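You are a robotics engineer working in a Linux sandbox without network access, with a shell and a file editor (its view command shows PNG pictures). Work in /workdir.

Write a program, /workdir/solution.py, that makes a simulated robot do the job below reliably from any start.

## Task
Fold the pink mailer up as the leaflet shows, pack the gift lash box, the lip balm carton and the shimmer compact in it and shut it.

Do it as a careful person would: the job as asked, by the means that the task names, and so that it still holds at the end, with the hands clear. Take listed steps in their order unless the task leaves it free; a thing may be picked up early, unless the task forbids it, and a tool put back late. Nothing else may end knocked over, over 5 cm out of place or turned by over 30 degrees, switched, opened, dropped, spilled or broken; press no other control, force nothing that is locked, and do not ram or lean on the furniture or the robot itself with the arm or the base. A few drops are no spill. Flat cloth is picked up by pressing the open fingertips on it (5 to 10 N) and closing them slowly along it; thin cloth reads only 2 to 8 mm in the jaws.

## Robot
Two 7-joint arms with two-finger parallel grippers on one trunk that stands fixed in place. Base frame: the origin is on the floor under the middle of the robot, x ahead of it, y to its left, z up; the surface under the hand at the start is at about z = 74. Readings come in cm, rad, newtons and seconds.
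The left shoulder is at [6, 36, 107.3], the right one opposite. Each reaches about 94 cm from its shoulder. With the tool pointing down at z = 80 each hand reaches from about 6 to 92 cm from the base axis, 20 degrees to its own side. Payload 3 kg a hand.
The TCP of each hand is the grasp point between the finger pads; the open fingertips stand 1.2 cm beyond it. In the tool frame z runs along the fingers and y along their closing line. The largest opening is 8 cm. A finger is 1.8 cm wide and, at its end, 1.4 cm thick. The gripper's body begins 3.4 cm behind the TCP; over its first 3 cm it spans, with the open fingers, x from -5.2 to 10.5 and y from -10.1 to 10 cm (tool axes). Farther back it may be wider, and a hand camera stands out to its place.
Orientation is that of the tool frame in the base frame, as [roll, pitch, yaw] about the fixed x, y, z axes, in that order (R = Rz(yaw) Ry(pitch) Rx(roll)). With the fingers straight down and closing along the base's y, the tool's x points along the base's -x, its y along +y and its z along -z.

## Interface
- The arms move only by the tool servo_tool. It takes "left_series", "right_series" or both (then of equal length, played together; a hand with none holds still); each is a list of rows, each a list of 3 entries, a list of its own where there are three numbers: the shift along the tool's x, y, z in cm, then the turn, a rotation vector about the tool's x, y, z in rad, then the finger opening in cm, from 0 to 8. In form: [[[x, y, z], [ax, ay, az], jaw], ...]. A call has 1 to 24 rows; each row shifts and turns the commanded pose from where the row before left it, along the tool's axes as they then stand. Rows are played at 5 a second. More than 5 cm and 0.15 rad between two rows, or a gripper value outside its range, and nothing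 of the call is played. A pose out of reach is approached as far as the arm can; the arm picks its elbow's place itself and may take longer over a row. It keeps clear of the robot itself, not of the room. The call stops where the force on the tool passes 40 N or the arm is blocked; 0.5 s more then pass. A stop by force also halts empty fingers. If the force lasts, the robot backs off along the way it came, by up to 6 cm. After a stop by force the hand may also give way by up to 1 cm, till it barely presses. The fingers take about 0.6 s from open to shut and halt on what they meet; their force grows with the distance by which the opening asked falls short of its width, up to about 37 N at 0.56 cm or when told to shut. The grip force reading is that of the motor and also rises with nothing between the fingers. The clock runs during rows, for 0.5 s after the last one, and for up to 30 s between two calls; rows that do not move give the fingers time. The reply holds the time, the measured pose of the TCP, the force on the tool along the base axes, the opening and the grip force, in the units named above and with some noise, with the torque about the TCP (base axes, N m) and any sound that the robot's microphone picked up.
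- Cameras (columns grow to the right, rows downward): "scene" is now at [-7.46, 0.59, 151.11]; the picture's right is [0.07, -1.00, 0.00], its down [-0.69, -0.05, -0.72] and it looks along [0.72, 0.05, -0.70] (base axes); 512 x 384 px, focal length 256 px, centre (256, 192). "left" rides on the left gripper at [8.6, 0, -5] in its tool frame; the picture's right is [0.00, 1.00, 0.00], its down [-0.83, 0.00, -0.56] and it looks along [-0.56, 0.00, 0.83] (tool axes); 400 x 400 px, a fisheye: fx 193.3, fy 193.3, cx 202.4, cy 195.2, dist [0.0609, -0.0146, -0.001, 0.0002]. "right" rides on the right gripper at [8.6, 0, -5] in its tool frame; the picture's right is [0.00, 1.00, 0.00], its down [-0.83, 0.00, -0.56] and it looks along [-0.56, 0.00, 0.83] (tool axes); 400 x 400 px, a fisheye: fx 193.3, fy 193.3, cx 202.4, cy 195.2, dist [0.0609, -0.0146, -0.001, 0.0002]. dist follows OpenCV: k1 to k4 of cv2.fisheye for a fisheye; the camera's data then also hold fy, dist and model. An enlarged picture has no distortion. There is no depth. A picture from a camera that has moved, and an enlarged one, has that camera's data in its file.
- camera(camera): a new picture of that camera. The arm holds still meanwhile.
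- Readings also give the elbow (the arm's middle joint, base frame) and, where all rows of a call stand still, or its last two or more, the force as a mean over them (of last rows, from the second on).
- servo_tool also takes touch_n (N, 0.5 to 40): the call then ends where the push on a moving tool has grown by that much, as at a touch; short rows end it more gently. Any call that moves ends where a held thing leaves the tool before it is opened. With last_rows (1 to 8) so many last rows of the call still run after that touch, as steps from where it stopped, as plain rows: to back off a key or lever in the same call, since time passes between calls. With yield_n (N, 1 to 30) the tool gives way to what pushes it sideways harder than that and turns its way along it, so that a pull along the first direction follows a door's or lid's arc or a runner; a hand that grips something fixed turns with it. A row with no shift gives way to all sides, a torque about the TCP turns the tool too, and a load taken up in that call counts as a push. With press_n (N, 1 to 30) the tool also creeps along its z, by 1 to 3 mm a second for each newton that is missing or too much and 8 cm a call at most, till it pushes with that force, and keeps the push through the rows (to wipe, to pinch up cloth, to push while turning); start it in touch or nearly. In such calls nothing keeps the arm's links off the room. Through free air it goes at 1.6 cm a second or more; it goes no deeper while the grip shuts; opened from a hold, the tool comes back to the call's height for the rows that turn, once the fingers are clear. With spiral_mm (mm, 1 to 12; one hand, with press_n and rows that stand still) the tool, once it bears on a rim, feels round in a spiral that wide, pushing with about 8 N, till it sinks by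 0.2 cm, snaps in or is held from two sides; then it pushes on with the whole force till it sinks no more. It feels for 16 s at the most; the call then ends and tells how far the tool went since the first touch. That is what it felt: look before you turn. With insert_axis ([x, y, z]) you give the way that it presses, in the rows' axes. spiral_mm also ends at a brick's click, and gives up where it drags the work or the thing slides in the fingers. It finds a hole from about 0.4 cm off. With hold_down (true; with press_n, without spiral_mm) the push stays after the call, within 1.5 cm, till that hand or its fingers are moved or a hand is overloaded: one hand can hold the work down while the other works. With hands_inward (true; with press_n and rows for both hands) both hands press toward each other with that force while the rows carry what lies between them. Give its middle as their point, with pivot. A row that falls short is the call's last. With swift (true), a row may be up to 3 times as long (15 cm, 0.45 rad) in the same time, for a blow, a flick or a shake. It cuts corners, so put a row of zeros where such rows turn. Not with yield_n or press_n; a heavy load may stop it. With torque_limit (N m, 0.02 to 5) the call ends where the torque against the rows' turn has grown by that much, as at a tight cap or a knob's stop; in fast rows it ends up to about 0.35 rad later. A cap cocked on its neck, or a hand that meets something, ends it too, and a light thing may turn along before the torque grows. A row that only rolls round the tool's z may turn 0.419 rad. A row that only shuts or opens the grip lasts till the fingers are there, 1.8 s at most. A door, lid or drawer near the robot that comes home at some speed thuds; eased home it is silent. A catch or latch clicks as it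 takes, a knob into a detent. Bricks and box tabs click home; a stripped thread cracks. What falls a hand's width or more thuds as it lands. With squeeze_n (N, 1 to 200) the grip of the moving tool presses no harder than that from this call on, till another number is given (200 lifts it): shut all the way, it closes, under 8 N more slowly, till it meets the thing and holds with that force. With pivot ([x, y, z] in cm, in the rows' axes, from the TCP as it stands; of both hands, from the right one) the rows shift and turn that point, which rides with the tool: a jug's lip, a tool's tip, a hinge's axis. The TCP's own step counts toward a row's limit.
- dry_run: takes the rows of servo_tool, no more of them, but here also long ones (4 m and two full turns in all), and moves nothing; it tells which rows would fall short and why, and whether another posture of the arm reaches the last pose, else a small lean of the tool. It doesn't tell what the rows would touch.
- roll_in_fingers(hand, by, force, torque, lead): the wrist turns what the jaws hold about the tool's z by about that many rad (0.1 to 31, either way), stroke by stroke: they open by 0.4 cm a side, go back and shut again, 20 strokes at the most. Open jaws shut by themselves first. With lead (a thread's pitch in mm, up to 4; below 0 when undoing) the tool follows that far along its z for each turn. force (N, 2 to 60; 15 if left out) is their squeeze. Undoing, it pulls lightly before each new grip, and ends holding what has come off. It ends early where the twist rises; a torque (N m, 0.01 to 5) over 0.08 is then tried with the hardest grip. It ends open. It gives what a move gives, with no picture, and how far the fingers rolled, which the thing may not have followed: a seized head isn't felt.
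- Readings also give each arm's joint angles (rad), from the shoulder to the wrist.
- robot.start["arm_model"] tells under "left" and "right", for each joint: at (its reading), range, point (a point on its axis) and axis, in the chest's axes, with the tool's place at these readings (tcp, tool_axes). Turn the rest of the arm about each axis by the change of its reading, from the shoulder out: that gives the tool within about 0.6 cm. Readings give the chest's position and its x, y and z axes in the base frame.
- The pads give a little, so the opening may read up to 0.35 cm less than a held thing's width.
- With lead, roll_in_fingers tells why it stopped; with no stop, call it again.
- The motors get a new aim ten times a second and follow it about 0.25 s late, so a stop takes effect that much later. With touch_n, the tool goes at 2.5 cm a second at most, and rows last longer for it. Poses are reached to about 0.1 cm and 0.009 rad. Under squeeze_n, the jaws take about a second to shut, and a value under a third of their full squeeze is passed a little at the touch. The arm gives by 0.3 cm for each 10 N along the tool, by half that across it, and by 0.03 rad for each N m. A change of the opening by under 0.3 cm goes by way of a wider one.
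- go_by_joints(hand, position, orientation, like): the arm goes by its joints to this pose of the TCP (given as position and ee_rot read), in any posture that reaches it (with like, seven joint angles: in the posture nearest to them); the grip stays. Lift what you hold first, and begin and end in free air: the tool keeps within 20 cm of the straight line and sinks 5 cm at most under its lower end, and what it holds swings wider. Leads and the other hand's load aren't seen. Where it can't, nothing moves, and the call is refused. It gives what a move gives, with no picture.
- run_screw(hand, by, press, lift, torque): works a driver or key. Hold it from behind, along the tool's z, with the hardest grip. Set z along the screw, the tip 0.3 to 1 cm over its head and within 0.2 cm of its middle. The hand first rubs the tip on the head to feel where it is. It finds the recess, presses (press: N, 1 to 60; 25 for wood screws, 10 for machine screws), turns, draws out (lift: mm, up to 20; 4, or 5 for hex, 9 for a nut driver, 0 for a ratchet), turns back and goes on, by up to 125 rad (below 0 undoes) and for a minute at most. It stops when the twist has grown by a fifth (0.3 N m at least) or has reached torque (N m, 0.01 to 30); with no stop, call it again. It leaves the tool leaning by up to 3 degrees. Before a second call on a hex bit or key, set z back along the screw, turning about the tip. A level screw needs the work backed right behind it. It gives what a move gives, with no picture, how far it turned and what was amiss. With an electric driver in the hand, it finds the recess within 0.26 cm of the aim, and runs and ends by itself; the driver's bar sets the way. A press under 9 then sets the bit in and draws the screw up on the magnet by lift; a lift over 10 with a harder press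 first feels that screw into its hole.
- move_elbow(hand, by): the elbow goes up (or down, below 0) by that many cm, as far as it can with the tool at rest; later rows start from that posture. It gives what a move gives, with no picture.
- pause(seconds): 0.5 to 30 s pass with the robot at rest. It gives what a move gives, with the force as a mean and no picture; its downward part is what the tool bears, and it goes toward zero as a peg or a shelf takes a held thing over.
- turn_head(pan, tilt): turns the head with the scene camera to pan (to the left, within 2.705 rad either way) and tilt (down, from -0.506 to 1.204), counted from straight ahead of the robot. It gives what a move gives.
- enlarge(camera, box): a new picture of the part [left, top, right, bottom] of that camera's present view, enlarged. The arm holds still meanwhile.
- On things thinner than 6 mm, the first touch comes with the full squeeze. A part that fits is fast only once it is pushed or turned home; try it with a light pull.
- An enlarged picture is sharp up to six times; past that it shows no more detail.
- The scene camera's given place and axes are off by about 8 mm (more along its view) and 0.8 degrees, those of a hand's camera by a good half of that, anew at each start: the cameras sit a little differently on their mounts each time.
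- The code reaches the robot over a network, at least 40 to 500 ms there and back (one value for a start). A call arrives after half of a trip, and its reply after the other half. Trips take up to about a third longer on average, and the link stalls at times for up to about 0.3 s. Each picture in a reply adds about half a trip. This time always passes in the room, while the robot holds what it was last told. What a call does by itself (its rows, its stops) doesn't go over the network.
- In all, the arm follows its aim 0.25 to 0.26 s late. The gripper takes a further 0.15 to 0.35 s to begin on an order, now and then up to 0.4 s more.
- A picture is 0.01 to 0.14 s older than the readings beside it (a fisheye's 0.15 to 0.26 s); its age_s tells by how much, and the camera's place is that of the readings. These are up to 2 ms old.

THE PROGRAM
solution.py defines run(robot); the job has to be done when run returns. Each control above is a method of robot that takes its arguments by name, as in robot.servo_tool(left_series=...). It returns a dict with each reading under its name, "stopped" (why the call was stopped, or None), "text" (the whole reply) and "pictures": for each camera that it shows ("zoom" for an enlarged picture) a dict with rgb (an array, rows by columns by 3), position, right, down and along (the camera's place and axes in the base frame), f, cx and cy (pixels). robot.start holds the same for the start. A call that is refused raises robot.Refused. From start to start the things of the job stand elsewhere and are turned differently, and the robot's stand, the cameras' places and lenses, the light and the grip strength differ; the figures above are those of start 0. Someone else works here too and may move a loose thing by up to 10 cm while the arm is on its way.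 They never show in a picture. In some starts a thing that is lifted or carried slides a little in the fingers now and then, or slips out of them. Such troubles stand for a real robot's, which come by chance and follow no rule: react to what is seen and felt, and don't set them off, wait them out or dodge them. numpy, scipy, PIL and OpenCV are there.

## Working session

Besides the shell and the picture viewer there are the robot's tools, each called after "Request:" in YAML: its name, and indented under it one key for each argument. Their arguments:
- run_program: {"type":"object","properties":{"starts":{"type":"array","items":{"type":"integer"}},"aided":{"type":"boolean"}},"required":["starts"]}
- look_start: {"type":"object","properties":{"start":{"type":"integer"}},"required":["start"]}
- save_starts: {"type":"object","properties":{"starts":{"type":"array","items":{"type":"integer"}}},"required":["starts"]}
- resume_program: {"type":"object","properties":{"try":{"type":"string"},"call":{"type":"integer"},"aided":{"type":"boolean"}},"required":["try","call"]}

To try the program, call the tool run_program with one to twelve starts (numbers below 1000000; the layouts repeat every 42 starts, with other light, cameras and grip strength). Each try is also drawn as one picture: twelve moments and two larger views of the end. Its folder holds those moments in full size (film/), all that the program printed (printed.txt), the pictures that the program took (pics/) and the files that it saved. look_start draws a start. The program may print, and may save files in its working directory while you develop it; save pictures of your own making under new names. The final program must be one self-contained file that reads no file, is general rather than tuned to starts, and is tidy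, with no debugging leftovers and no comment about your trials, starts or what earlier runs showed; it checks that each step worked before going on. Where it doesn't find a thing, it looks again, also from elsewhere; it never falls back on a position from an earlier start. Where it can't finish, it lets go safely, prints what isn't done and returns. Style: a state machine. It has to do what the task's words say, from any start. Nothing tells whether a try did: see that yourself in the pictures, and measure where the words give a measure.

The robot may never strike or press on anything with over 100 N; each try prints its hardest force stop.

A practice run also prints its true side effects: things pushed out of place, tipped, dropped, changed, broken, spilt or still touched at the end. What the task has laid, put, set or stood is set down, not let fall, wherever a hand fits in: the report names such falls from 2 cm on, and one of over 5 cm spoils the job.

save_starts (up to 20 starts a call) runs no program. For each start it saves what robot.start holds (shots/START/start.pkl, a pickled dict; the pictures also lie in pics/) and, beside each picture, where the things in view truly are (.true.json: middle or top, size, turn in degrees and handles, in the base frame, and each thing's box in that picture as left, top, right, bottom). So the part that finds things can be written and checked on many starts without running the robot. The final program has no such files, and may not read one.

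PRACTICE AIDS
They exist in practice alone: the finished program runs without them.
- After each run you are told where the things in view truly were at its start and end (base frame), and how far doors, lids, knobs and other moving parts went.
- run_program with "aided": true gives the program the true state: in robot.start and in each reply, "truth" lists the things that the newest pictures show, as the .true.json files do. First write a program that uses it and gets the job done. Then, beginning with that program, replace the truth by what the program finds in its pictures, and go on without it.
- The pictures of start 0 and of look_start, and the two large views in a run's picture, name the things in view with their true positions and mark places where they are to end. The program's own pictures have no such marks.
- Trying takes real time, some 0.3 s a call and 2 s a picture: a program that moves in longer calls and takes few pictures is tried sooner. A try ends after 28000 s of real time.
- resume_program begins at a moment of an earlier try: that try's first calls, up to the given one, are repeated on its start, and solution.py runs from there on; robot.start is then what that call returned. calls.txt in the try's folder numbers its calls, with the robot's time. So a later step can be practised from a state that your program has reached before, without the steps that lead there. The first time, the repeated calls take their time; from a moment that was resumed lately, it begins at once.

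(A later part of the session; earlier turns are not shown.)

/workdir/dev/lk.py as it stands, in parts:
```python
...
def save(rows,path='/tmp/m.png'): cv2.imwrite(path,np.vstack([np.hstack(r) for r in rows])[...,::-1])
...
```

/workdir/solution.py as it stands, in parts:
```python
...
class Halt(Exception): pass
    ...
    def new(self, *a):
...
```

```bash
cd /workdir; for s in 0 13 22; do echo "--- $s"; grep -v '^ *$' runs/056_start$s/printed.txt | grep -v '^\. ' | grep -v '^==' | cut -c1-190 | tail -22; done; for s in 4 9 10 11 17; do echo "--- $s"; grep -E "Could not|STOP|^!|mailer is packed|Not done|HALT|lies" runs/056_start$s/printed.txt | cut -c1-190; done
```

```text
--- 0
! #181 step_aside:1138 r e[-0.15 -0.45  0.28] 0d F[-0.  0.  0.] w7.98/0 q[-0.3 -0.6 -0.2  2.7 -0.1  1.  -0.4]
! #186 withdraw:1134 r e[0.49 0.07 0.18] 1d F[-1. -0. -1.] w7.98/0 q[ 0.3  0.3  0.4  2.1 -0.2  0.7  0.3]
L11 #191 t462 recover a0.88 2s (53.4,25.9,-91.9) err[-0.07  0.05 -0.03] rfe=87 rbe=-14 |fr~51
L12 #200 t480 look_at_ears a0.76 2s (53.4,26.0,-91.7) err[-0.07 -0.01 -0.33] fr=87 ba=79 rfe=87 LID=-0 |rbe~-14
  #201 STOP stopped in row 24 (right hand): the force on the tool passed its limit at 40 N (the readings are from after th
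! #201 fold_ears:1406 r e[ 7.62 -8.07 -1.13] 0d F[-0.  0. -1.] w1.37/0 q[0.  1.  0.4 1.7 1.5 0.9 0.5]
Could not fold in the right ears: stopped in row 24 (right hand): the force on the tool passed its limit at 40 N (the readings are from after the stop); the commanded pose is now the measure
! #204 step_aside:1138 r e[ 0.25 -0.29 -0.26] 0d F[-0. -1.  1.] w8.00/0 q[-0.5 -0.5  0.1  2.7  0.1  1.  -0.5]
! #210 withdraw:1134 r e[-0.52  0.35  0.01] 0d F[-0. -0.  0.] w8.00/0 q[ 0.1  0.4  0.7  2.1 -0.3  0.7  0.4]
L13 #215 t523 recover a0.83 2s (54.5,25.9,-92.8) err[-0.05  0.04 -0.  ] rfe=87 rbe=-14 |fr~51
L14 #228 t553 present a0.78 1s (52.0,26.1,-89.7) err[-0.11 -0.   -0.17] fr=87 ba=79 LID=-0 |
L15 #232 t557 look_at_ears a0.78 1s (52.0,26.1,-90.0) err[-0.1  -0.01  0.07] fr=87 ba=79 rfe=87 LID=-0 |rbe~-14
L16 #244 t594 look_at_ears a0.76 1s (52.0,26.1,-90.0) err[-0.12  0.03  0.06] fr=87 ba=75 rfe=87 LID=-0 |rbe~86
L17 #248 t594 look_at_ears a0.75 1s (52.0,26.1,-90.0) err[-0.1   0.03  0.01] fr=87 ba=75 rfe=87 LID=-0 |rbe~86
! #252 press_front:1178 l e[ 0.07 -0.01  0.91] 1d F[-4.  1. 36.] w0.29/37 q[ 0.9  0.3 -0.6  2.7  0.8  0.2 -2.1]
  #257 STOP stopped in row 24 (right hand): the held thing left the tool; the commanded pose is now the measured one
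  #263 STOP stopped in row 3 (right hand): the held thing left the tool; the commanded pose is now the measured one
  #282 heard: click, click
! #286 withdraw:1134 r e[ 2.03  8.21 -3.45] 16d F[-1. -0.  0.] w7.98/0 q[-0.2  1.   1.2  1.8 -1.1  1.1  1.2]
TROUBLE the right hand fell 9 cm short
   true (52.1,26.1,-90.0) lfe=88 fr=87 rr=87 lbe=82 rfe=90 ro=90 ri=92 rbe=90
HALT
--- 13
L5 #103 t192 square_up a0.88 1s (47.2,24.9,-90.0) err[-0.08 -0.06  0.11]  |fr~53
L6 #135 t256 fold_back a0.81 2s (46.8,24.7,-88.8) err[-0.08 -0.14  0.35] ba=139 lbe=-7(0) LID=14 rbe=-7(0) fr=52 |
L7 #146 t291 fold_back a0.81 2s (46.2,24.5,-84.5) err[-0.09 -0.07  0.04] lbe=-18 |ba~90 rbe~-19
! #150 take_front:1150 r e[-0.15 -0.05  0.43] 1d F[ 1. -2.  5.] w0.29/38 q[ 0.9  0.6  0.1  2.  -1.   0.5  0.2]
L8 #157 t310 present a0.73 1s (51.9,26.0,-89.8) err[-0.06 -0.1   0.19] fr=88 ba=85 LID=2 |
L9 #162 t316 look_at_ears a0.75 1s (51.9,26.0,-89.8) err[-0.07 -0.11  0.26] fr=87 ba=85 LID=2 lfe=-0 |lbe~-18
L10 #178 t363 look_at_ears a0.75 2s (51.8,26.0,-89.5) err[-0.06 -0.04 -0.03] fr=87 ba=80 lfe=88 LID=2 |lbe~80
! #183 let_go:1172 r e[-0.15 -0.07  0.48] 0d F[0. 0. 1.] w2.96/0 q[ 0.6  0.8  0.4  1.6 -0.5  0.7 -0.3]
L11 #194 t393 present a0.71 0s (52.1,32.9,-90.0) err[-0.13 -0.04 -0.19] fr=87 ba=82 LID=2 |
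L12 #198 t395 look_at_ears a0.72 2s (52.1,32.9,-90.0) err[-0.11 -0.03 -0.18] fr=87 ba=82 LID=2 rfe=-0 |rbe~-19
L13 #214 t440 look_at_ears a0.73 2s (52.1,32.9,-90.2) err[-0.11 -0.01  0.1 ] fr=87 ba=76 rfe=87 LID=2 |rbe~82
L14 #218 t440 look_at_ears a0.72 2s (52.1,32.9,-90.3) err[-0.12 -0.02  0.14] lfe=88(92) fr=87 ba=76 rfe=87 LID=2 |rbe~82
  #228 STOP stopped in row 24 (right hand): the held thing left the tool; the commanded pose is now the measured one
  #232 STOP stopped in row 8 (left hand): the force on the tool passed its limit at 40 N (the readings are from after the 
! #232 latch:1500 r e[0.19 0.05 0.93] 1d F[ 0. -0.  0.] w0.90/32 q[ 0.9  1.   0.   1.3 -0.   0.8  0.9]
Could not roll in the right side: stopped in row 8 (left hand): the force on the tool passed its limit at 40 N (the readings are from after the stop); the commanded pose is now the measured 
L15 #246 t522 recover a0.71 2s (53.1,32.8,-91.4) err[-0.1  -0.11 -0.13] rr=34(41) ri=68(61) ro=51 |fr~53
! #255 roll_in:1474 r e[-0.02  0.1   1.32] 10d F[ 1. -1.  2.] w4.08/1 q[0.8 0.9 0.2 1.4 0.  0.6 0.9]
! #258 latch:1488 r e[0.   1.   1.41] 12d F[ 2. -5.  1.] w1.32/31 q[0.8 0.9 0.2 1.5 0.  0.6 0.9]
TROUBLE the right hand fell 3 cm short
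   true (53.3,33.3,-90.5) rr=50 ri=121 ro=90 rfe=90 lfe=88 rbe=90 fr=88 lbe=81 ba=82
HALT
--- 22
L13 #207 t551 look_at_ears a0.75 1s (52.4,22.1,-90.0) err[-0.05  0.   -0.28] fr=87 ba=85 lfe=88 LID=-0 |lbe~82
  #227 heard: click, click
! #231 withdraw:1134 l e[-0.21  0.43 -0.22] 0d F[ 0.  0. -0.] w8.00/0 q[-0.3 -0.1  0.   2.6  0.   0.6 -0.8]
L14 #234 t624 fold_side a0.69 2s (52.4,22.1,-90.5) err[0.09 0.06 0.8 ] fr=87 ba=86 li=90 LID=-0 |lo~87 lr~94
L15 #243 t642 pack a0.81 1s (52.4,22.1,-90.7) err[-0.02  0.03  0.28] LID=0 fr=87 ba=86 |
  #251 STOP stopped in row 5 (right hand): the force on the tool changed by as much as was asked; the commanded pose now l
! #251 pick_up:1552 r e[0.1  0.16 1.16] 0d F[-0. -1.  1.] w6.86/0 q[ 0.1  1.2  0.2  1.1 -0.2  0.7  1.3]
Could not pack the gift lash box: the gift lash box is not in the fingers.
L16 #266 t694 recover a0.81 1s (52.4,22.1,-90.6) err[-0.05  0.06 -0.02]  |
L17 #272 t704 pack a0.81 1s (52.4,22.1,-90.7) err[-0.03  0.02  0.25] LID=0 fr=87 ba=86 |
! #275 pick_up:1540 r e[-0.42  0.44 -0.06] 0d F[ 0. -0.  0.] w6.88/0 q[ 0.1  0.9  0.2  1.2 -0.2  0.8  1.3]
  #280 STOP stopped in row 8 (right hand): the force on the tool changed by as much as was asked; the commanded pose now l
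! #280 pick_up:1552 r e[ 0.22 -0.06  1.22] 0d F[ 0. -1.  1.] w6.88/0 q[ 0.1  1.2  0.1  1.  -0.2  0.7  1.3]
Could not pack the gift lash box: the gift lash box is not in the fingers.
L18 #295 t755 recover a0.81 1s (52.4,22.1,-90.6) err[-0.05  0.05 -0.07]  |
L19 #301 t765 pack a0.81 1s (52.4,22.1,-90.7) err[-0.03  0.03  0.26] LID=0 fr=87 ba=86 |
! #307 pick_up:1550 r e[0.32 0.06 0.45] 1d F[-0.  1.  0.] w6.85/0 q[ 0.2  1.3  0.1  0.8 -0.1  0.7  1.3]
  #309 STOP stopped in row 5 (right hand): the force on the tool changed by as much as was asked; the commanded pose now l
! #309 pick_up:1552 r e[-0.08  0.14  1.21] 0d F[-1. -0.  2.] w6.85/1 q[ 0.2  1.3  0.1  0.8 -0.1  0.7  1.3]
TROUBLE the gift lash box is not in the fingers
   true (52.4,22.1,-90.7) lr=89 lfe=90 lo=90 li=90 lbe=90 fr=87
HALT
--- 4
! #22 fold_front:1257 r e[ 0.46 -0.09 -0.04] 1d F[ 1. -1.  0.] w1.99/0 q[ 0.5  0.3  0.1  2.5 -0.1  0.3 -0.4]
! #54 carry:1185 r e[-0.01  0.13  0.45] 0d F[-1. -0.  6.] w0.27/40 q[ 2.   1.  -0.9  1.9  0.7  0.5 -0.8]
  #239 STOP stopped in row 6 (right hand): the force on the tool changed by as much as was asked; the commanded pose now l
! #239 pick_up:1552 r e[0.01 0.01 0.83] 0d F[ 0. -0.  1.] w6.90/0 q[ 0.2  0.5  0.1  2.4 -0.2  0.2 -1.3]
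   lies [-5.17 -0.28  1.1 ] -91.0
  #265 STOP stopped in row 8 (right hand): the force on the tool changed by as much as was asked; the commanded pose now l
! #265 pick_up:1552 r e[-0.09  0.07  0.8 ] 0d F[0. 0. 0.] w6.97/0 q[ 0.3  0.4  0.   2.7 -0.2  0.1 -1.3]
   lies [ 5.14 -0.15  1.1 ] -91.0
  #291 STOP stopped in row 6 (right hand): the force on the tool changed by as much as was asked; the commanded pose now l
! #291 pick_up:1552 r e[-0.01 -0.01  0.82] 0d F[ 0. -1. -0.] w7.36/0 q[ 0.4  0.3 -0.1  2.9 -0.6 -0.1  0.5]
   lies [-0.06 -0.04  1.1 ] -103.0
The mailer is packed and shut.
--- 9
  #188 STOP stopped in row 4 (right hand): the held thing left the tool; the commanded pose is now the measured one
  #193 STOP stopped in row 3 (right hand): the held thing left the tool; the commanded pose is now the measured one
  #265 STOP stopped in row 6 (right hand): the force on the tool changed by as much as was asked; the commanded pose now l
! #265 pick_up:1552 r e[-0.    0.04  0.83] 0d F[ 0. -0.  1.] w6.89/0 q[-0.1  0.3  0.   2.8 -0.3  0.1  0.1]
   lies [-5.18 -0.28  1.1 ] -90.0
  #290 STOP stopped in row 6 (right hand): the force on the tool changed by as much as was asked; the commanded pose now l
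! #290 pick_up:1552 r e[ 0.09 -0.01  0.84] 0d F[-1. -0.  1.] w6.86/0 q[ 0.2  0.3  0.   2.8 -0.1  0.   0.2]
   lies [ 5.21 -0.33  1.1 ] -90.0
  #322 STOP stopped in row 6 (right hand): the force on the tool changed by as much as was asked; the commanded pose now l
! #322 pick_up:1552 r e[0.01 0.04 0.82] 0d F[-0. -1.  2.] w7.43/0 q[ 0.1  0.4  0.1  2.7 -0.5  0.1  0.4]
   lies [0.01 0.06 1.1 ] 172.0
The mailer is packed and shut.
--- 10
  #239 STOP stopped in row 6 (right hand): the force on the tool changed by as much as was asked; the commanded pose now l
! #239 pick_up:1552 r e[0.05 0.   0.82] 0d F[-0. -1. -0.] w6.90/0 q[ 0.1  0.4  0.1  2.5 -0.2  0.2 -1. ]
   lies [-5.24  0.23  1.1 ] 90.0
  #265 STOP stopped in row 6 (right hand): the force on the tool changed by as much as was asked; the commanded pose now l
! #265 pick_up:1552 r e[-0.02 -0.02  0.84] 0d F[-0. -1. -0.] w6.88/0 q[-0.   0.5  0.1  2.3 -0.2  0.3 -1.1]
   lies [5.17 0.48 1.1 ] 89.0
  #293 STOP stopped in row 6 (right hand): the force on the tool changed by as much as was asked; the commanded pose now l
! #293 pick_up:1552 r e[-0.05  0.08  0.84] 0d F[-1. -0. -0.] w7.36/0 q[-0.1  0.6  0.2  2.2 -0.2  0.4  0.2]
   lies [0.11 0.17 1.1 ] 69.0
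The mailer is packed and shut.
--- 11
! #74 start_back:1379 r e[-0.09 -0.24 -0.54] 0d F[-0.  0.  0.] w8.01/0 q[ 1.   0.9 -0.1  1.3  0.1  1.   0.9]
! #75 rest_on:746 r e[0.13 0.34 0.29] 0d F[-0. -0.  2.] w8.01/0 q[ 1.   1.  -0.1  1.2  0.1  0.9  0.9]
! #182 press:1496 r e[ 0.32 -0.1   2.  ] 1d F[ -2. -13.  35.] w0.91/13 q[ 1.1  0.8 -0.3  1.7  0.3  0.6  0.6]
! #189 press:1496 r e[0.53 0.15 1.96] 1d F[ -1. -10.  33.] w0.92/14 q[ 1.1  0.8 -0.3  1.7  0.3  0.7  0.6]
  #250 STOP stopped in row 8 (right hand): the force on the tool changed by as much as was asked; the commanded pose now l
! #250 pick_up:1552 r e[ 0.06 -0.02  0.83] 0d F[ 1.  1. -0.] w6.89/0 q[ 0.   0.7  0.2  1.9 -0.2  0.5 -1.2]
   lies [-5.16  0.14  1.1 ] 90.0
  #276 STOP stopped in row 7 (right hand): the force on the tool changed by as much as was asked; the commanded pose now l
! #276 pick_up:1552 r e[ 0.08 -0.04  0.83] 0d F[ 0.  1. -1.] w6.87/0 q[ 0.   1.   0.2  1.5 -0.3  0.8 -1.3]
   lies [5.14 0.14 1.1 ] 89.0
  #302 STOP stopped in row 6 (right hand): the force on the tool changed by as much as was asked; the commanded pose now l
! #302 pick_up:1552 r e[-0.01  0.01  1.  ] 0d F[-0.  0.  0.] w7.41/0 q[ 0.1  1.2  0.2  1.1 -0.2  0.7  0.1]
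   lies [ 0.04 -0.11  1.1 ] 81.0
The mailer is packed and shut.
--- 17
! #22 fold_front:1257 r e[-0.11  0.16 -0.81] 0d F[0. 0. 0.] w2.04/0 q[ 0.8  0.6  0.4  2.  -0.5  0.6  1.2]
Could not fold up the front wall: the edge of the front wall is not felt.
  #219 STOP stopped in row 24 (right hand): the held thing left the tool; the commanded pose is now the measured one
  #220 STOP stopped in row 1 (right hand): the held thing left the tool; the commanded pose is now the measured one
! #221 play:723 l e[0.09 0.07 0.55] 1d F[ 1.  2. -1.] w0.24/31 q[ 0.   0.3  0.1  2.7 -0.2  0.1 -1.3]
  #289 STOP stopped in row 5 (right hand): the force on the tool changed by as much as was asked; the commanded pose now l
! #289 pick_up:1552 r e[-0.04 -0.05  0.84] 0d F[ 0. -0. -1.] w6.87/0 q[-0.1  0.4  0.3  2.5 -0.5  0.2  1.2]
   lies [-5.35 -0.2   1.1 ] -89.0
  #314 STOP stopped in row 7 (right hand): the force on the tool changed by as much as was asked; the commanded pose now l
! #314 pick_up:1552 r e[0.14 0.14 0.82] 0d F[0. 0. 0.] w6.89/0 q[-0.1  0.6  0.4  2.3 -0.6  0.4  1.4]
   lies [ 5.25 -0.23  1.1 ] -90.0
  #340 STOP stopped in row 7 (right hand): the force on the tool changed by as much as was asked; the commanded pose now l
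! #340 pick_up:1552 r e[ 0.34 -0.16  0.86] 1d F[-0.  1.  1.] w7.38/0 q[ 0.1  0.7  0.3  2.1 -0.4  0.5  0.3]
   lies [-0.05 -0.21  1.1 ] 121.0
The mailer is packed and shut.
```

```bash
cd /workdir; grep -v '^ *$' runs/056_start0/printed.txt | awk '/== fold_ears \[1\]/{c++} c>=1' | head -34 | cut -c1-170; echo; grep -v '^ *$' runs/056_start0/printed.txt | tail -22 | cut -c1-150
```

```text
== fold_ears [1] #154 t373
. #156 take_front:1148 l e[-0.01 -0.31 -0.01] 0d F[-0. -0. -0.] w3.94/0
. #157 take_front:1149 l e[-0.1  -0.15  0.04] 0d F[ 1. -0. -0.] w3.94/0
. #158 take_front:1150 l e[-0.09 -0.15  0.07] 0d F[0. 1. 1.] w0.26/37
. #159 let_go:1172 r e[-0.38  0.02  0.16] 0d F[ 0. -0. -0.] w2.98/0
. #160 let_go:1174 r e[-0.19  0.   -0.15] 1d F[ 1. -0. -0.] w2.98/0
! #161 withdraw:1134 r e[ 0.02 -0.12 -0.63] 1d F[ 1.  0. -0.] w7.94/0 q[ 0.4  0.2  0.2  2.3 -0.1  0.7  0.2]
! #162 step_aside:1138 r e[-0.33  0.35  0.27] 0d F[-1.  0. -1.] w7.94/0 q[-0.2 -0.6 -0.3  2.7 -0.2  1.  -0.3]
. #164 carry:1185 l e[-0.03  0.01  0.07] 0d F[0. 0. 1.] w0.26/37
. #165 withdraw:1134 r e[-0.33  0.13  0.03] 0d F[1. 1. 1.] w7.94/0
L9 #169 t406 present a0.81 0s (52.1,26.1,-89.7) err[-0.11  0.   -0.04] fr=87 ba=79 LID=0 |
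. #170 withdraw:1134 r e[0.07 0.02 0.05] 0d F[-0. -0.  0.] w7.94/0
L10 #173 t409 look_at_ears a0.81 2s (52.1,26.1,-89.7) err[-0.1   0.01 -0.01] fr=87 ba=79 LID=0 rfe=-0 |rbe~-14
. #175 fold_ears:1400 r e[ 0.16 -0.01  0.02] 0d F[ 0. -1.  0.] w8.00/0
. #177 fold_ears:1402 r e[ 0.15 -0.08 -0.06] 0d F[-0.  1.  0.] w7.98/0
  #178 STOP stopped in row 8 (right hand): the force on the tool passed its limit at 40 N (the readings are from after the
! #178 fold_ears:1406 r e[ 5.96 -8.57 -1.35] 1d F[1. 1. 1.] w0.38/5 q[0.2 0.9 0.2 1.7 1.7 1.  0.5]
Could not fold in the right ears: stopped in row 8 (right hand): the force on the tool passed its limit at 40 N (the readings are from after the stop); the commanded pose
== recover [] #178 t431
. #179 free_hands:1212 r e[-0.04  0.06 -0.05] 0d F[-0.  2.  2.] w3.03/0
. #180 free_hands:1214 r e[-0.1   0.41 -0.15] 0d F[ 1. -0.  1.] w3.03/0
! #181 step_aside:1138 r e[-0.15 -0.45  0.28] 0d F[-0.  0.  0.] w7.98/0 q[-0.3 -0.6 -0.2  2.7 -0.1  1.  -0.4]
. #182 free_hands:1212 l e[ 0.03 -0.   -0.13] 0d F[ 0.  1. -1.] w2.95/0
. #183 free_hands:1214 l e[-0.09  0.1   0.17] 0d F[-0. -1. -1.] w2.95/0
. #184 step_aside:1138 l e[ 0.26 -0.09 -0.02] 0d F[-0.  1.  1.] w8.02/0
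! #186 withdraw:1134 r e[0.49 0.07 0.18] 1d F[-1. -0. -1.] w7.98/0 q[ 0.3  0.3  0.4  2.1 -0.2  0.7  0.3]
. #188 withdraw:1134 l e[-0.05 -0.1   0.1 ] 0d F[-0.  1. -0.] w8.02/0
L11 #191 t462 recover a0.88 2s (53.4,25.9,-91.9) err[-0.07  0.05 -0.03] rfe=87 rbe=-14 |fr~51
== fold_ears [1] #191 t462
. #193 take_front:1148 l e[ 0.24 -0.   -0.11] 0d F[0. 0. 0.] w6.00/0
. #194 take_front:1149 l e[ 0.15  0.05 -0.12] 0d F[ 1.  1. -0.] w6.00/0
. #195 take_front:1150 l e[ 0.13  0.07 -0.02] 0d F[ 0. -0.  3.] w0.25/37
. #196 stand_front:1163 l e[-0.07  0.04  0.01] 0d F[1. 1. 3.] w0.25/36
. #197 withdraw:1134 r e[ 0.   -0.03  0.01] 0d F[-0. -0. -0.] w7.98/0

. #269 latch:1509 r e[-0.09 -0.02  0.01] 0d F[0. 1. 0.] w1.16/1
. #270 latch:1510 r e[-0.05 -0.06  0.07] 0d F[-0.  2. -1.] w1.16/0
. #271 press:1496 r e[0.1  0.11 1.24] 1d F[-0. -2. 25.] w1.16/2
. #272 latch:1505 r e[-0.14  0.03  0.05] 0d F[1. 1. 0.] w2.43/0
. #273 latch:1506 r e[-0.13 -0.1  -0.01] 0d F[ 1. -2. -0.] w0.90/10
. #274 press:1496 r e[0.12 0.06 1.48] 1d F[ 2. -6. 28.] w0.91/16
. #275 press:1496 r e[0.09 0.06 1.47] 1d F[ 1. -4. 29.] w1.08/1
. #276 latch:1509 r e[-0.11  0.   -0.17] 0d F[ 1. -1. -2.] w1.09/2
. #277 latch:1510 r e[-0.13  0.02 -0.01] 0d F[0. 1. 1.] w1.16/0
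. #278 press:1496 r e[0.08 0.16 1.26] 1d F[ 0. -0. 23.] w1.16/0
. #279 latch:1505 r e[-0.16 -0.09 -0.  ] 0d F[ 0.  2. -1.] w1.16/1
. #280 latch:1506 r e[-0.17 -0.1   0.03] 0d F[0. 0. 0.] w0.92/8
. #281 press:1496 r e[0.1  0.06 1.38] 1d F[ 2. -3. 26.] w0.95/12
  #282 heard: click, click
. #282 press:1496 r e[0.05 0.11 1.28] 1d F[ 2. -5. 24.] w1.14/1
. #283 press:1496 r e[0.01 0.11 1.09] 1d F[ 4. -0. 17.] w1.33/0
. #284 latch:1512 r e[-0.06 -0.16 -0.02] 0d F[-1. -1. -0.] w2.96/0
. #285 stand_front:1163 l e[ 0.03 -0.04  0.09] 0d F[-0.  1.  2.] w0.29/37
! #286 withdraw:1134 r e[ 2.03  8.21 -3.45] 16d F[-1. -0.  0.] w7.98/0 q[-0.2  1.   1.2  1.8 -1.1  1.1  1.2]
TROUBLE the right hand fell 9 cm short
   true (52.1,26.1,-90.0) lfe=88 fr=87 rr=87 lbe=82 rfe=90 ro=90 ri=92 rbe=90
HALT
```

View /workdir/runs/056_start0/film.png

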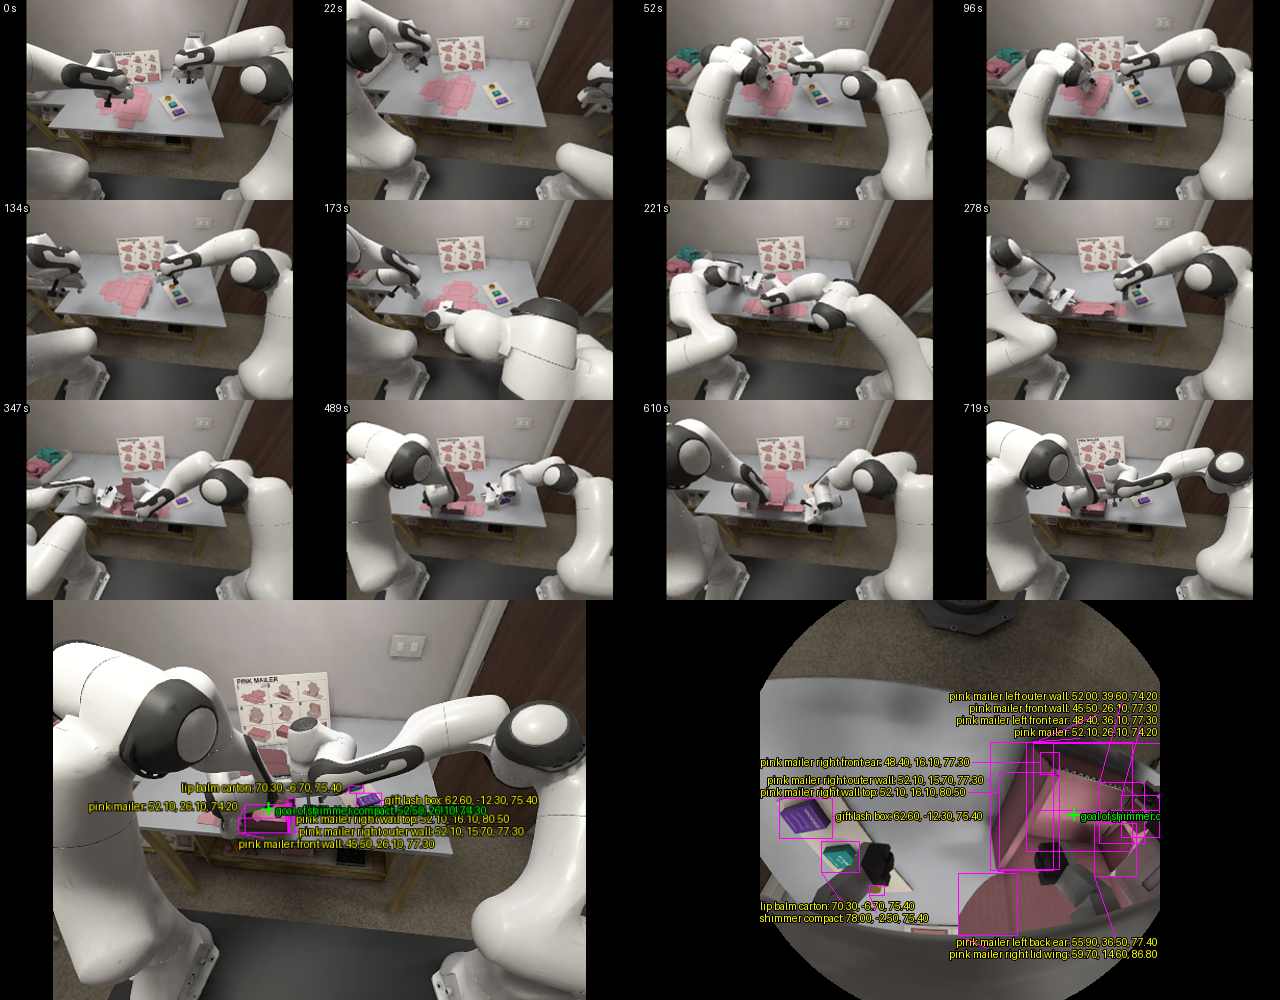

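```bash
cd /workdir; ls runs/056_start0/film | head -30; python3 - <<'EOF'
from PIL import Image
import glob
fs=sorted(glob.glob('runs/056_start0/film/*'))
print([Image.open(f).size for f in fs if f.endswith('png') or f.endswith('jpg')][:3])
EOF
cat dev/kin.py | head -40; grep -n "BODY\|link\|nose" dev/geo.py | head
```

```text
00_0s.png
01_22s.png
02_52s.png
03_96s.png
04_134s.png
05_173s.png
06_221s.png
07_278s.png
08_347s.png
09_489s.png
10_610s.png
11_719s.png
[(640, 400), (640, 400), (640, 400)]
AM={'left': {'at': [0.13177, 0.24504, 0.08186, 1.96437, -0.02478, 0.93305, 0.22619], 'range': [[-2.86234, 2.86234], [-1.72788, 1.72788], [-2.86234, 2.86234], [0.10472, 3.03687], [-2.86234, 2.86234], [-0.57596, 3.12414], [-3.64774, 2.07694]], 'point': [[6.0, 36.0, 0.0], [6.0, 36.0, 0.0], [13.6, 34.99, 30.66], [21.42, 33.28, 28.66], [56.32, 25.47, 12.42], [56.32, 25.47, 12.42], [64.9, 23.5, 1.72]], 'axis': [[0.0, 0.0, -1.0], [0.1313, 0.9913, 0.0], [-0.2405, 0.0319, -0.9701], [0.2095, 0.9776, -0.0198], [-0.783, 0.1798, 0.5954], [0.2239, 0.9746, 0.0001], [-0.0001, 0.0, 1.0]], 'slides': [False, False, False, False, False, False, False], 'tcp': [64.9, 23.5, -8.28], 'tool_axes': [[-1.0, -0.0004, -0.0001], [-0.0004, 1.0, 0.0], [0.0001, 0.0, -1.0]]}, 'right': {'at': [0.08535, 0.02025, 0.07121, 2.10679, -0.00175, 1.01473, 0.15708], 'range': [[-2.86234, 2.86234], [-1.72788, 1.72788], [-2.86234, 2.86234], [0.10472, 3.03687], [-2.86234, 2.86234], [-0.57596, 3.12414], [-3.64774, 2.07694]], 'point': [[6.0, -36.0, 0.0], [6.0, -36.0, 0.0], [6.64, -35.95, 31.59], [14.78, -34.66, 31.43], [51.3, -28.88, 18.16], [51.3, -28.88, 18.16], [59.99, -27.5, 7.46]], 'axis': [[0.0, 0.0, 1.0], [-0.0852, 0.9964, 0.0], [0.0201, 0.0017, 0.9998], [-0.1558, 0.9878, 0.0014], [0.8388, 0.1331, -0.5279], [-0.1568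, 0.9876, 0.0], [0.0, 0.0, -1.0]], 'slides': [False, False, False, False, False, False, False], 'tcp': [59.99, -27.5, -2.54], 'tool_axes': [[-1.0, -0.0004, 0.0], [-0.0004, 1.0, 0.0], [0.0, 0.0, -1.0]]}}
CH=V(0,0,107.3)
def rodr(k,a):
    K=np.array([[0,-k[2],k[1]],[k[2],0,-k[0]],[-k[1],k[0],0]]); return np.eye(3)+np.sin(a)*K+(1-np.cos(a))*K@K
class Arm:
    def __init__(s,h):
        m=AM[h]; s.at=np.array(m['at']); s.lim=np.array(m['range']); s.P=np.array(m['point'])+CH; A=np.array(m['axis']); s.A=A/np.linalg.norm(A,axis=1)[:,None]
        s.tcp=np.array(m['tcp'])+CH; s.R=np.array(m['tool_axes']).T
    def fk(s,q):
        R=np.eye(3); t=np.zeros(3); P=[];A=[]
        for i in range(7):
            P.append(R@s.P[i]+t); A.append(R@s.A[i]); Q=rodr(s.A[i],q[i]-s.at[i]); t=R@(s.P[i]-Q@s.P[i])+t; R=R@Q
        p=R@s.tcp+t; P=np.array(P);A=np.array(A)
        return p,R@s.R,np.r_[np.cross(A,p-P).T/100,A.T],P
    def ik(s,q,p,R,bias=None,k=0,it=12,lam=0.02):
        q=np.array(q,float)
        for i in range(it):
            a,Q,J,_=s.fk(q); e=np.r_[(p-a)/100,Rot.from_matrix(R@Q.T).as_rotvec()]
            Ji=J.T@np.linalg.inv(J@J.T+lam**2*np.eye(6)); d=Ji@e
            if bias is not None and i<it-4: d+=(np.eye(7)-Ji@J)@(k*(bias-q))
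            q=np.clip(q+d*min(1,0.4/(np.abs(d).max()+1e-9)),*s.lim.T)
        return q,np.linalg.norm(e[:3])*100+np.linalg.norm(e[3:])*20
ARM={h:Arm(h) for h in AM}
def dense(h,W,step=3,astep=0.11):
    out=[]
    for (p0,R0,_),(p,R,_) in zip(W,W[1:]):
        (t0,y0),(t1,y1)=split(h,p0,R0),split(h,p,R)
        m=max(1,int(np.ceil(np.linalg.norm(p-p0)/step)),int(np.ceil(np.hypot(np.linalg.norm(t1-t0),np.radians(y1-y0))/astep)))
        out+=[(p0+(p-p0)*k/m,Rot.from_rotvec(t0+(t1-t0)*k/m).as_matrix()@rz(y0+(y1-y0)*k/m)@DOWN) for k in range(1,m+1)]
    return out
def follow(h,q,W,**k):
    A=ARM[h]; p,R,_,_=A.fk(q); worst=0
    for p,R in dense(h,[(p,R,0)]+list(W)): q,e=A.ik(q,p,R,**k); worst=max(worst,e)
    return q,worst
def swivel(h,p,R,sw):
    s=1 if h=='right' else -1; A=ARM[h]; S=V(6,-s*36,107.3); az=s*np.arctan2(p[1]-S[1],p[0]-6)
    q,_=A.ik(V(az,0.2,0,2.0,0,0.9,az),p,R,it=30)
    def ang(q):
        P=A.fk(q)[3]; ax=P[4]-S; ax/=np.linalg.norm(ax); up=Z-ax*ax[2]; up/=np.linalg.norm(up); e=P[3]-S
        return np.degrees(np.arctan2(e@np.cross(ax,up)*s,e@up))
```

```bash
cd /workdir; python3 - <<'EOF'
from PIL import Image
fs=['runs/056_start0/film/09_489s.png','runs/056_start0/film/10_610s.png','runs/056_start0/film/00_0s.png','runs/056_start0/film/01_22s.png']
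W=Image.new('RGB',(1280,800))
boxes=[(280,130,480,255),(280,130,480,255),(200,60,520,260),(0,0,320,200)]
for i,(f,b) in enumerate(zip(fs,boxes)):
    W.paste(Image.open(f).convert('RGB').crop(b).resize((640,400),Image.LANCZOS),((i%2)*640,(i//2)*400))
W.save('/tmp/m.png')
EOF
```

```text
(no output)
```

View /tmp/m.png

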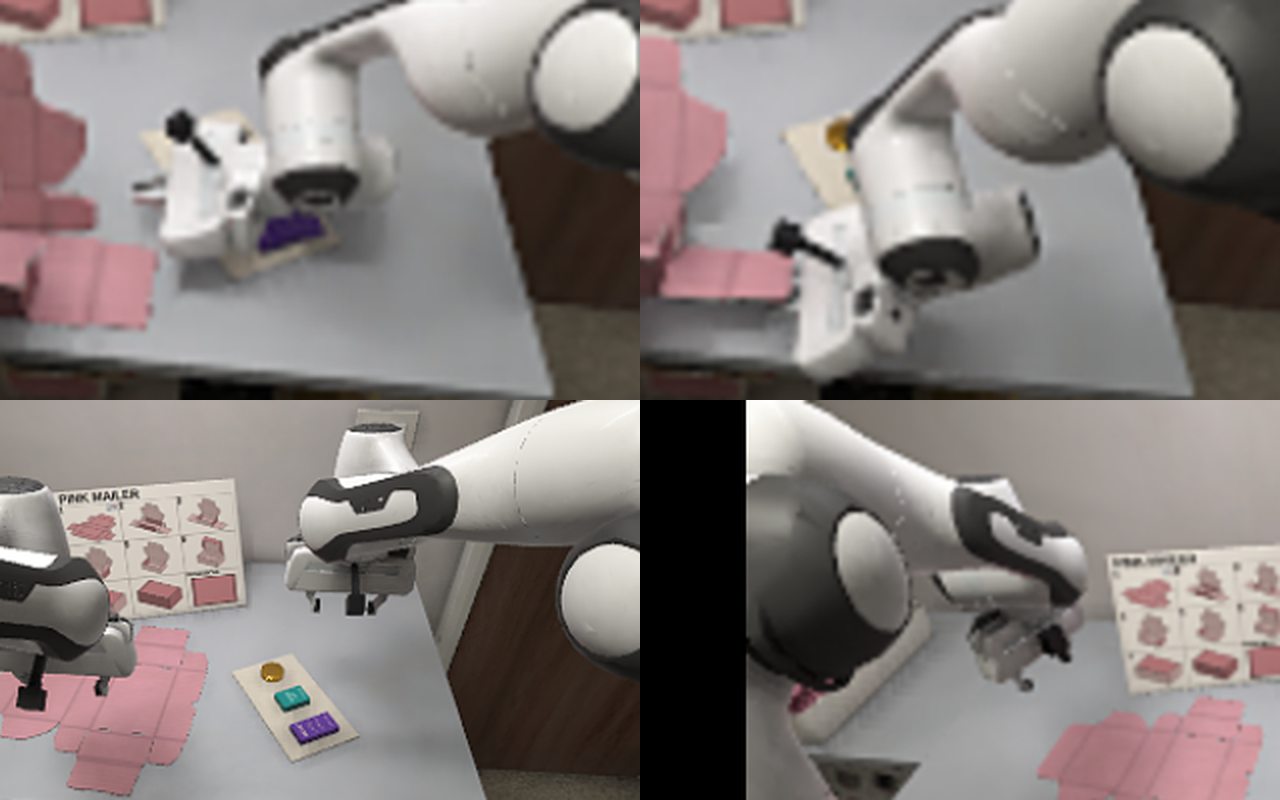

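```bash
cd /workdir; grep -v '^ *$' runs/056_start13/printed.txt | awk '/== fold_side/{c++} c>=1' | cut -c1-135 | grep -v "free_hands\|step_aside\|withdraw" | head -40; ls runs/056_start13/film; grep -v '^ *$' runs/056_start0/printed.txt | grep -E "#2(5[3-9]|6[0-8]) " | cut -c1-120
```

```text
== fold_side [1] #214 t440
L14 #218 t440 look_at_ears a0.72 2s (52.1,32.9,-90.3) err[-0.12 -0.02  0.14] lfe=88(92) fr=87 ba=76 rfe=87 LID=2 |rbe~82
. #219 raise_flap:1452 r e[ 0.05 -0.05  0.2 ] 0d F[-1.  1.  1.] w0.00/30
. #219 raise_flap:1452 l e[-0.08 -0.05  0.1 ] 0d F[-0.  0.  0.] w0.29/38
. #220 raise_flap:1454 r e[-0.04 -0.14  0.03] 0d F[-0. -0.  1.] w0.00/29
. #221 raise_flap:1455 l e[-0.09 -0.06  0.18] 0d F[0. 1. 2.] w0.29/38
. #222 press_front:1178 l e[-0.03 -0.01  0.75] 0d F[-4. -1. 21.] w0.29/38
. #223 bear:740 l e[0.01 0.01 0.54] 0d F[-4.  2. 15.] w0.29/38
. #224 bear:740 l e[ 0.1  -0.04  0.56] 0d F[-3. -2. 15.] w0.29/38
. #226 raise_flap:1460 r e[-0.13 -0.16 -0.17] 0d F[-1. -1.  1.] w0.00/30
  #228 STOP stopped in row 24 (right hand): the held thing left the tool; the commanded pose is now the measured one
. #229 play:723 l e[ 0.18 -0.03  0.51] 1d F[-1.  2. 16.] w0.29/38
. #230 roll_in:1474 r e[ 0.05 -0.04  0.14] 0d F[-0. -2.  5.] w3.48/2
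. #231 latch:1481 r e[-0.01 -0.1   0.08] 0d F[-2. -3.  2.] w1.05/13
  #232 STOP stopped in row 8 (left hand): the force on the tool passed its limit at 40 N (the readings are from after the 
! #232 latch:1500 r e[0.19 0.05 0.93] 1d F[ 0. -0.  0.] w0.90/32 q[ 0.9  1.   0.   1.3 -0.   0.8  0.9]
Could not roll in the right side: stopped in row 8 (left hand): the force on the tool passed its limit at 40 N (the readings are from a
== recover [] #232 t488
L15 #246 t522 recover a0.71 2s (53.1,32.8,-91.4) err[-0.1  -0.11 -0.13] rr=34(41) ri=68(61) ro=51 |fr~53
== fold_side [1] #246 t522
. #248 take_front:1148 l e[0.   0.06 0.02] 0d F[-0.  0.  0.] w5.99/0
. #249 take_front:1149 l e[-0.06  0.12 -0.1 ] 0d F[ 1.  1. -1.] w5.99/0
. #250 take_front:1150 l e[0.04 0.04 0.13] 0d F[2. 1. 5.] w0.27/38
. #251 stand_front:1163 l e[0.09 0.02 0.19] 0d F[0. 1. 2.] w0.27/38
. #252 press_front:1178 l e[0.14 0.04 0.85] 0d F[-4. -0. 26.] w0.27/38
. #253 bear:740 l e[0.11 0.04 0.38] 0d F[-4.  0. 13.] w0.27/38
! #255 roll_in:1474 r e[-0.02  0.1   1.32] 10d F[ 1. -1.  2.] w4.08/1 q[0.8 0.9 0.2 1.4 0.  0.6 0.9]
. #256 latch:1481 r e[0.08 1.04 1.62] 14d F[ 3. -6.  2.] w3.16/3
. #257 latch:1488 r e[0.11 0.72 1.42] 13d F[  2. -12.   0.] w1.39/34
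! #258 latch:1488 r e[0.   1.   1.41] 12d F[ 2. -5.  1.] w1.32/31 q[0.8 0.9 0.2 1.5 0.  0.6 0.9]
. #259 latch:1500 r e[0.16 1.2  2.66] 13d F[ -4. -17.  19.] w1.39/14
TROUBLE the right hand fell 3 cm short
   true (53.3,33.3,-90.5) rr=50 ri=121 ro=90 rfe=90 lfe=88 rbe=90 fr=88 lbe=81 ba=82
HALT
00_0s.png
01_18s.png
02_43s.png
03_72s.png
04_106s.png
05_138s.png
06_178s.png
07_223s.png
08_278s.png
09_365s.png
10_454s.png
11_552s.png
. #253 bear:740 l e[0.05 0.   0.37] 0d F[-3.  0. 15.] w0.29/37
. #255 raise_flap:1460 r e[-0.13 -0.14  0.09] 0d F[-0. -1. -0.] w0.00/18
  #257 STOP stopped in row 24 (right hand): the held thing left the tool; the commanded pose is now the measured one
. #258 play:723 l e[0.09 0.03 0.34] 0d F[-1. -3. 12.] w0.29/37
. #259 roll_in:1474 r e[ 0.   -0.08 -0.05] 0d F[-0. -1.  4.] w3.52/1
. #260 latch:1481 r e[-0.14  0.06  0.04] 0d F[0. 2. 2.] w1.44/22
. #261 latch:1500 r e[0.19 0.04 0.93] 1d F[ 1. -2. 20.] w0.91/31
. #262 press:1496 r e[0.23 0.15 1.26] 1d F[ 1.  0. 27.] w1.19/7
  #263 STOP stopped in row 3 (right hand): the held thing left the tool; the commanded pose is now the measured one
. #264 play:723 l e[0.06 0.02 0.32] 0d F[-1.  0. 12.] w0.29/37
. #265 latch:1505 r e[-0.05 -0.06 -0.08] 0d F[ 1. -0. -0.] w1.13/1
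. #266 latch:1506 r e[-0.01 -0.11 -0.06] 0d F[ 0. -4.  0.] w0.91/8
. #267 press:1496 r e[0.24 0.04 1.49] 1d F[ 0. -5. 27.] w0.92/15
. #268 press:1496 r e[0.22 0.04 1.49] 1d F[-0. -6. 27.] w1.13/0
```

```bash
cd /workdir; python3 - <<'EOF'
from PIL import Image
fs=['runs/056_start13/film/11_552s.png','runs/056_start0/film/11_719s.png']
W=Image.new('RGB',(1280,480))
boxes=[(130,100,410,310),(130,100,410,310)]
for i,(f,b) in enumerate(zip(fs,boxes)):
    W.paste(Image.open(f).convert('RGB').crop(b).resize((640,480),Image.LANCZOS),((i%2)*640,(i//2)*400))
W.save('/tmp/m.png')
EOF
ls runs/056_start13/pics | tail -8; grep -h "latch:14[0-9][0-9] r\|latch:1500 r" runs/056_start{4,9,10,11,17,22}/printed.txt | cut -c1-100 | head -20
```

```text
290_zoom.json
290_zoom.png
304_zoom.json
304_zoom.png
305_right.json
305_right.png
306_left.json
306_left.png
. #180 latch:1481 r e[-0.03  0.01  0.12] 0d F[-2.  2.  2.] w0.89/23
. #181 latch:1500 r e[0.16 0.17 0.93] 1d F[-0.  2. 16.] w1.11/0
. #181 latch:1481 r e[-0.08 -0.11 -0.01] 0d F[ 1. -1.  0.] w0.92/19
. #182 latch:1500 r e[0.11 0.01 0.99] 0d F[-4. -5. 21.] w0.92/18
. #178 latch:1481 r e[-0.02 -0.02  0.05] 0d F[-2.  3.  0.] w0.90/25
. #179 latch:1500 r e[0.18 0.16 0.89] 1d F[-0.  2. 16.] w1.14/1
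. #176 latch:1481 r e[-0.15  0.68  1.03] 1d F[-2.  8. 15.] w2.72/22
. #177 latch:1488 r e[-0.13  0.12  0.91] 1d F[-5. -2. 15.] w2.34/23
. #178 latch:1500 r e[ 0.11 -0.04  1.04] 1d F[ 0. -5. 16.] w1.36/10
. #223 latch:1481 r e[ 0.01 -0.05  0.02] 0d F[-1. -1.  3.] w0.85/18
. #224 latch:1500 r e[0.14 0.14 0.93] 1d F[-1.  0. 17.] w1.11/1
. #179 latch:1481 r e[0.22 0.47 1.1 ] 1d F[ 1.  0. 16.] w2.18/30
. #180 latch:1500 r e[0.31 0.25 1.05] 0d F[ 1. -3. 14.] w1.27/9
```

View /tmp/m.png

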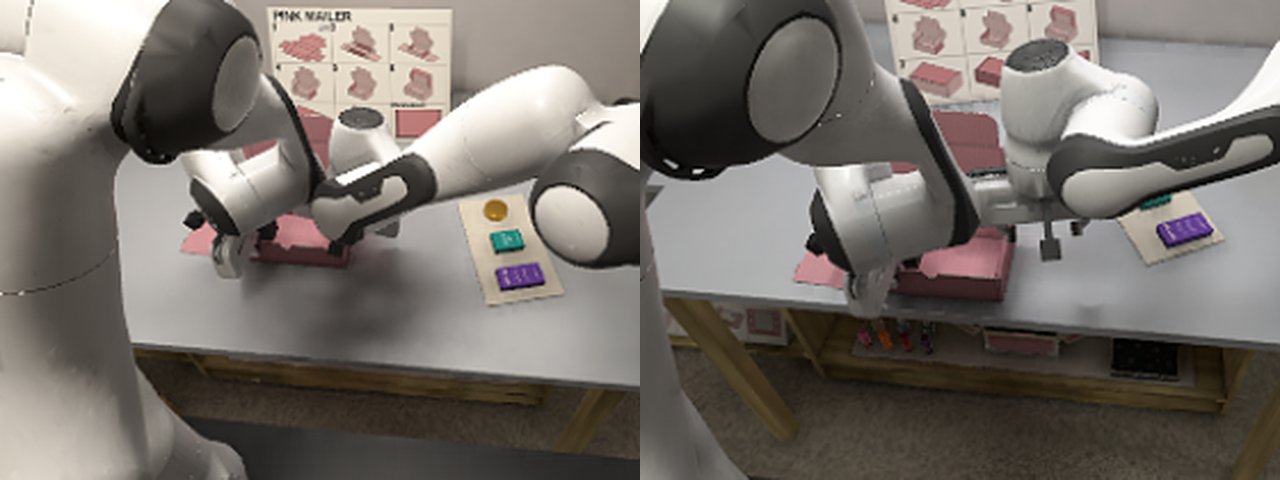

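```bash
cd /workdir; grep -v '^ *$' runs/056_start17/printed.txt | awk '/== fold_front/{c++} c>=1' | cut -c1-150 | grep -v "free_hands\|step_aside\|withdraw" | head -52
```

```text
== fold_front [] #16 t29
. #20 fold_front:1256 l e[-0.05 -0.08  0.04] 0d F[ 0.  1. -0.] w8.00/0
! #22 fold_front:1257 r e[-0.11  0.16 -0.81] 0d F[0. 0. 0.] w2.04/0 q[ 0.8  0.6  0.4  2.  -0.5  0.6  1.2]
L1 #25 t51 fold_front a0.59 1s (40.7,29.0,-74.1) err[-0.11  0.07  0.08] ba=-0 fr=0 LID=0 |
. #26 rest_on:746 l e[-0.05  0.07  0.06] 0d F[ 1. -0.  0.] w8.00/0
. #27 rest_on:747 l e[0.07 0.05 0.32] 0d F[-0. -2. 14.] w8.00/0
. #28 bear:740 l e[0.13 0.09 0.52] 0d F[ 2. -2. 22.] w8.00/0
. #29 lift_front:1276 r e[-0.06 -0.06  0.11] 0d F[0. 1. 0.] w2.04/0
. #30 lift_front:1277 r e[0.08 0.04 0.23] 0d F[ 0.  0. -0.] w2.04/0
. #31 lift_front:1279 r e[ 0.12 -0.09  0.22] 0d F[ 0.  0. -0.] w2.04/0
. #32 lift_front:1281 r e[-0.02  0.01  0.26] 0d F[-1. -1.  2.] w2.04/0
. #33 lift_front:1281 r e[ 0.   -0.03  0.26] 0d F[ 0. -0.  0.] w2.04/0
. #34 lift_front:1281 r e[-0.01 -0.01  0.27] 0d F[ 0.  0. -0.] w2.04/0
Could not fold up the front wall: the edge of the front wall is not felt.
== recover [] #34 t69
L2 #48 t102 recover a0.92 1s (40.7,29.0,-74.0) err[-0.07  0.02 -0.07] fr=0 |
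== fold_front [] #48 t102
. #53 fold_front:1256 l e[ 0.03 -0.02 -0.09] 0d F[0. 0. 0.] w8.00/0
. #55 fold_front:1257 r e[ 0.04  0.13 -0.12] 0d F[-0. -1.  1.] w1.99/0
L3 #58 t128 fold_front a0.58 1s (40.7,29.0,-74.1) err[-0.11  0.06  0.09] ba=0 fr=0 LID=-0 |
. #59 rest_on:746 l e[-0.03  0.01 -0.16] 0d F[0. 0. 1.] w8.00/0
. #60 rest_on:747 l e[ 0.01 -0.01  0.33] 0d F[-2. -1. 15.] w8.00/0
. #61 bear:740 l e[ 0.12 -0.    0.51] 0d F[-1. -2. 18.] w8.00/0
. #62 lift_front:1276 r e[ 0.01  0.01 -0.17] 0d F[ 0. -0.  0.] w1.99/0
. #63 lift_front:1277 r e[ 0.01  0.01 -0.08] 0d F[-1.  0.  0.] w1.99/0
. #64 lift_front:1279 r e[ 0.01  0.09 -0.04] 0d F[ 0.  0. -0.] w1.99/0
. #65 lift_front:1281 r e[-0.29 -0.09 -0.  ] 1d F[-6. -4.  2.] w2.01/1
. #66 lift_front:1288 r e[-0.21 -0.14 -0.08] 1d F[-4. -3. -1.] w2.01/0
. #68 lift_front:1296 r e[-0.26  0.    0.  ] 0d F[-5. -5.  2.] w1.97/0
. #69 lift_front:1303 r e[-0.14 -0.02 -0.04] 0d F[-4. -1.  1.] w2.04/0
. #71 lift_front:1305 r e[-0.03 -0.07 -0.06] 0d F[ 0. -0. -0.] w1.98/0
. #72 lift_front:1306 r e[0.06 0.17 0.11] 0d F[-0.  0.  0.] w1.98/0
. #75 fold_front:1265 l e[-0.07 -0.04 -0.04] 0d F[-0. -1.  0.] w8.00/0
. #76 fold_front:1266 l e[-0.05 -0.04  0.12] 0d F[-0.  0. -0.] w8.00/0
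L4 #81 t176 fold_front a0.91 1s (40.9,29.1,-73.9) err[-0.08  0.    0.16] fr=53 |
== fold_back [] #81 t176
. #83 take_front:1148 r e[0.13 0.17 0.01] 0d F[0. 0. 1.] w5.96/0
. #84 take_front:1149 r e[ 0.02  0.04 -0.05] 0d F[ 1.  0. -0.] w5.96/0
. #85 take_front:1150 r e[0.11 0.12 0.16] 1d F[ 0. -0.  4.] w0.25/31
. #87 carry:1185 r e[ 0.09 -0.01  0.2 ] 0d F[-1. -1.  4.] w0.25/31
. #90 stand_front:1163 r e[0.03 0.03 0.18] 0d F[1. 0. 4.] w0.25/31
. #91 let_go:1172 r e[0.05 0.06 0.1 ] 0d F[0. 0. 1.] w6.03/0
. #92 let_go:1174 r e[-0.14  0.22  0.06] 0d F[-0.  1. -1.] w6.03/0
L5 #96 t207 square_up a0.86 1s (47.2,23.9,-90.0) err[-0.07  0.02 -0.01]  |fr~53
. #97 take_front:1148 r e[-0.04 -0.04  0.02] 0d F[ 0.  1. -0.] w5.99/0
. #98 take_front:1149 r e[0.1  0.01 0.04] 0d F[ 0.  0. -0.] w5.99/0
. #99 take_front:1150 r e[0.15 0.04 0.29] 0d F[ 1. -1.  5.] w0.27/31
. #100 stand_front:1163 r e[0.16 0.08 0.29] 0d F[-0.  0.  5.] w0.27/31
. #102 start_back:1370 l e[0.06 0.15 0.04] 0d F[0. 0. 1.] w0.01/22
. #103 start_back:1371 r e[ 0.12  0.11 -0.05] 0d F[ 1.  0. -0.] w0.27/31
. #104 start_back:1372 l e[ 0.04  0.04 -0.09] 0d F[0. 0. 0.] w0.01/22
. #105 start_back:1374 l e[ 0.06 -0.02 -0.01] 0d F[1. 0. 1.] w0.01/22
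```

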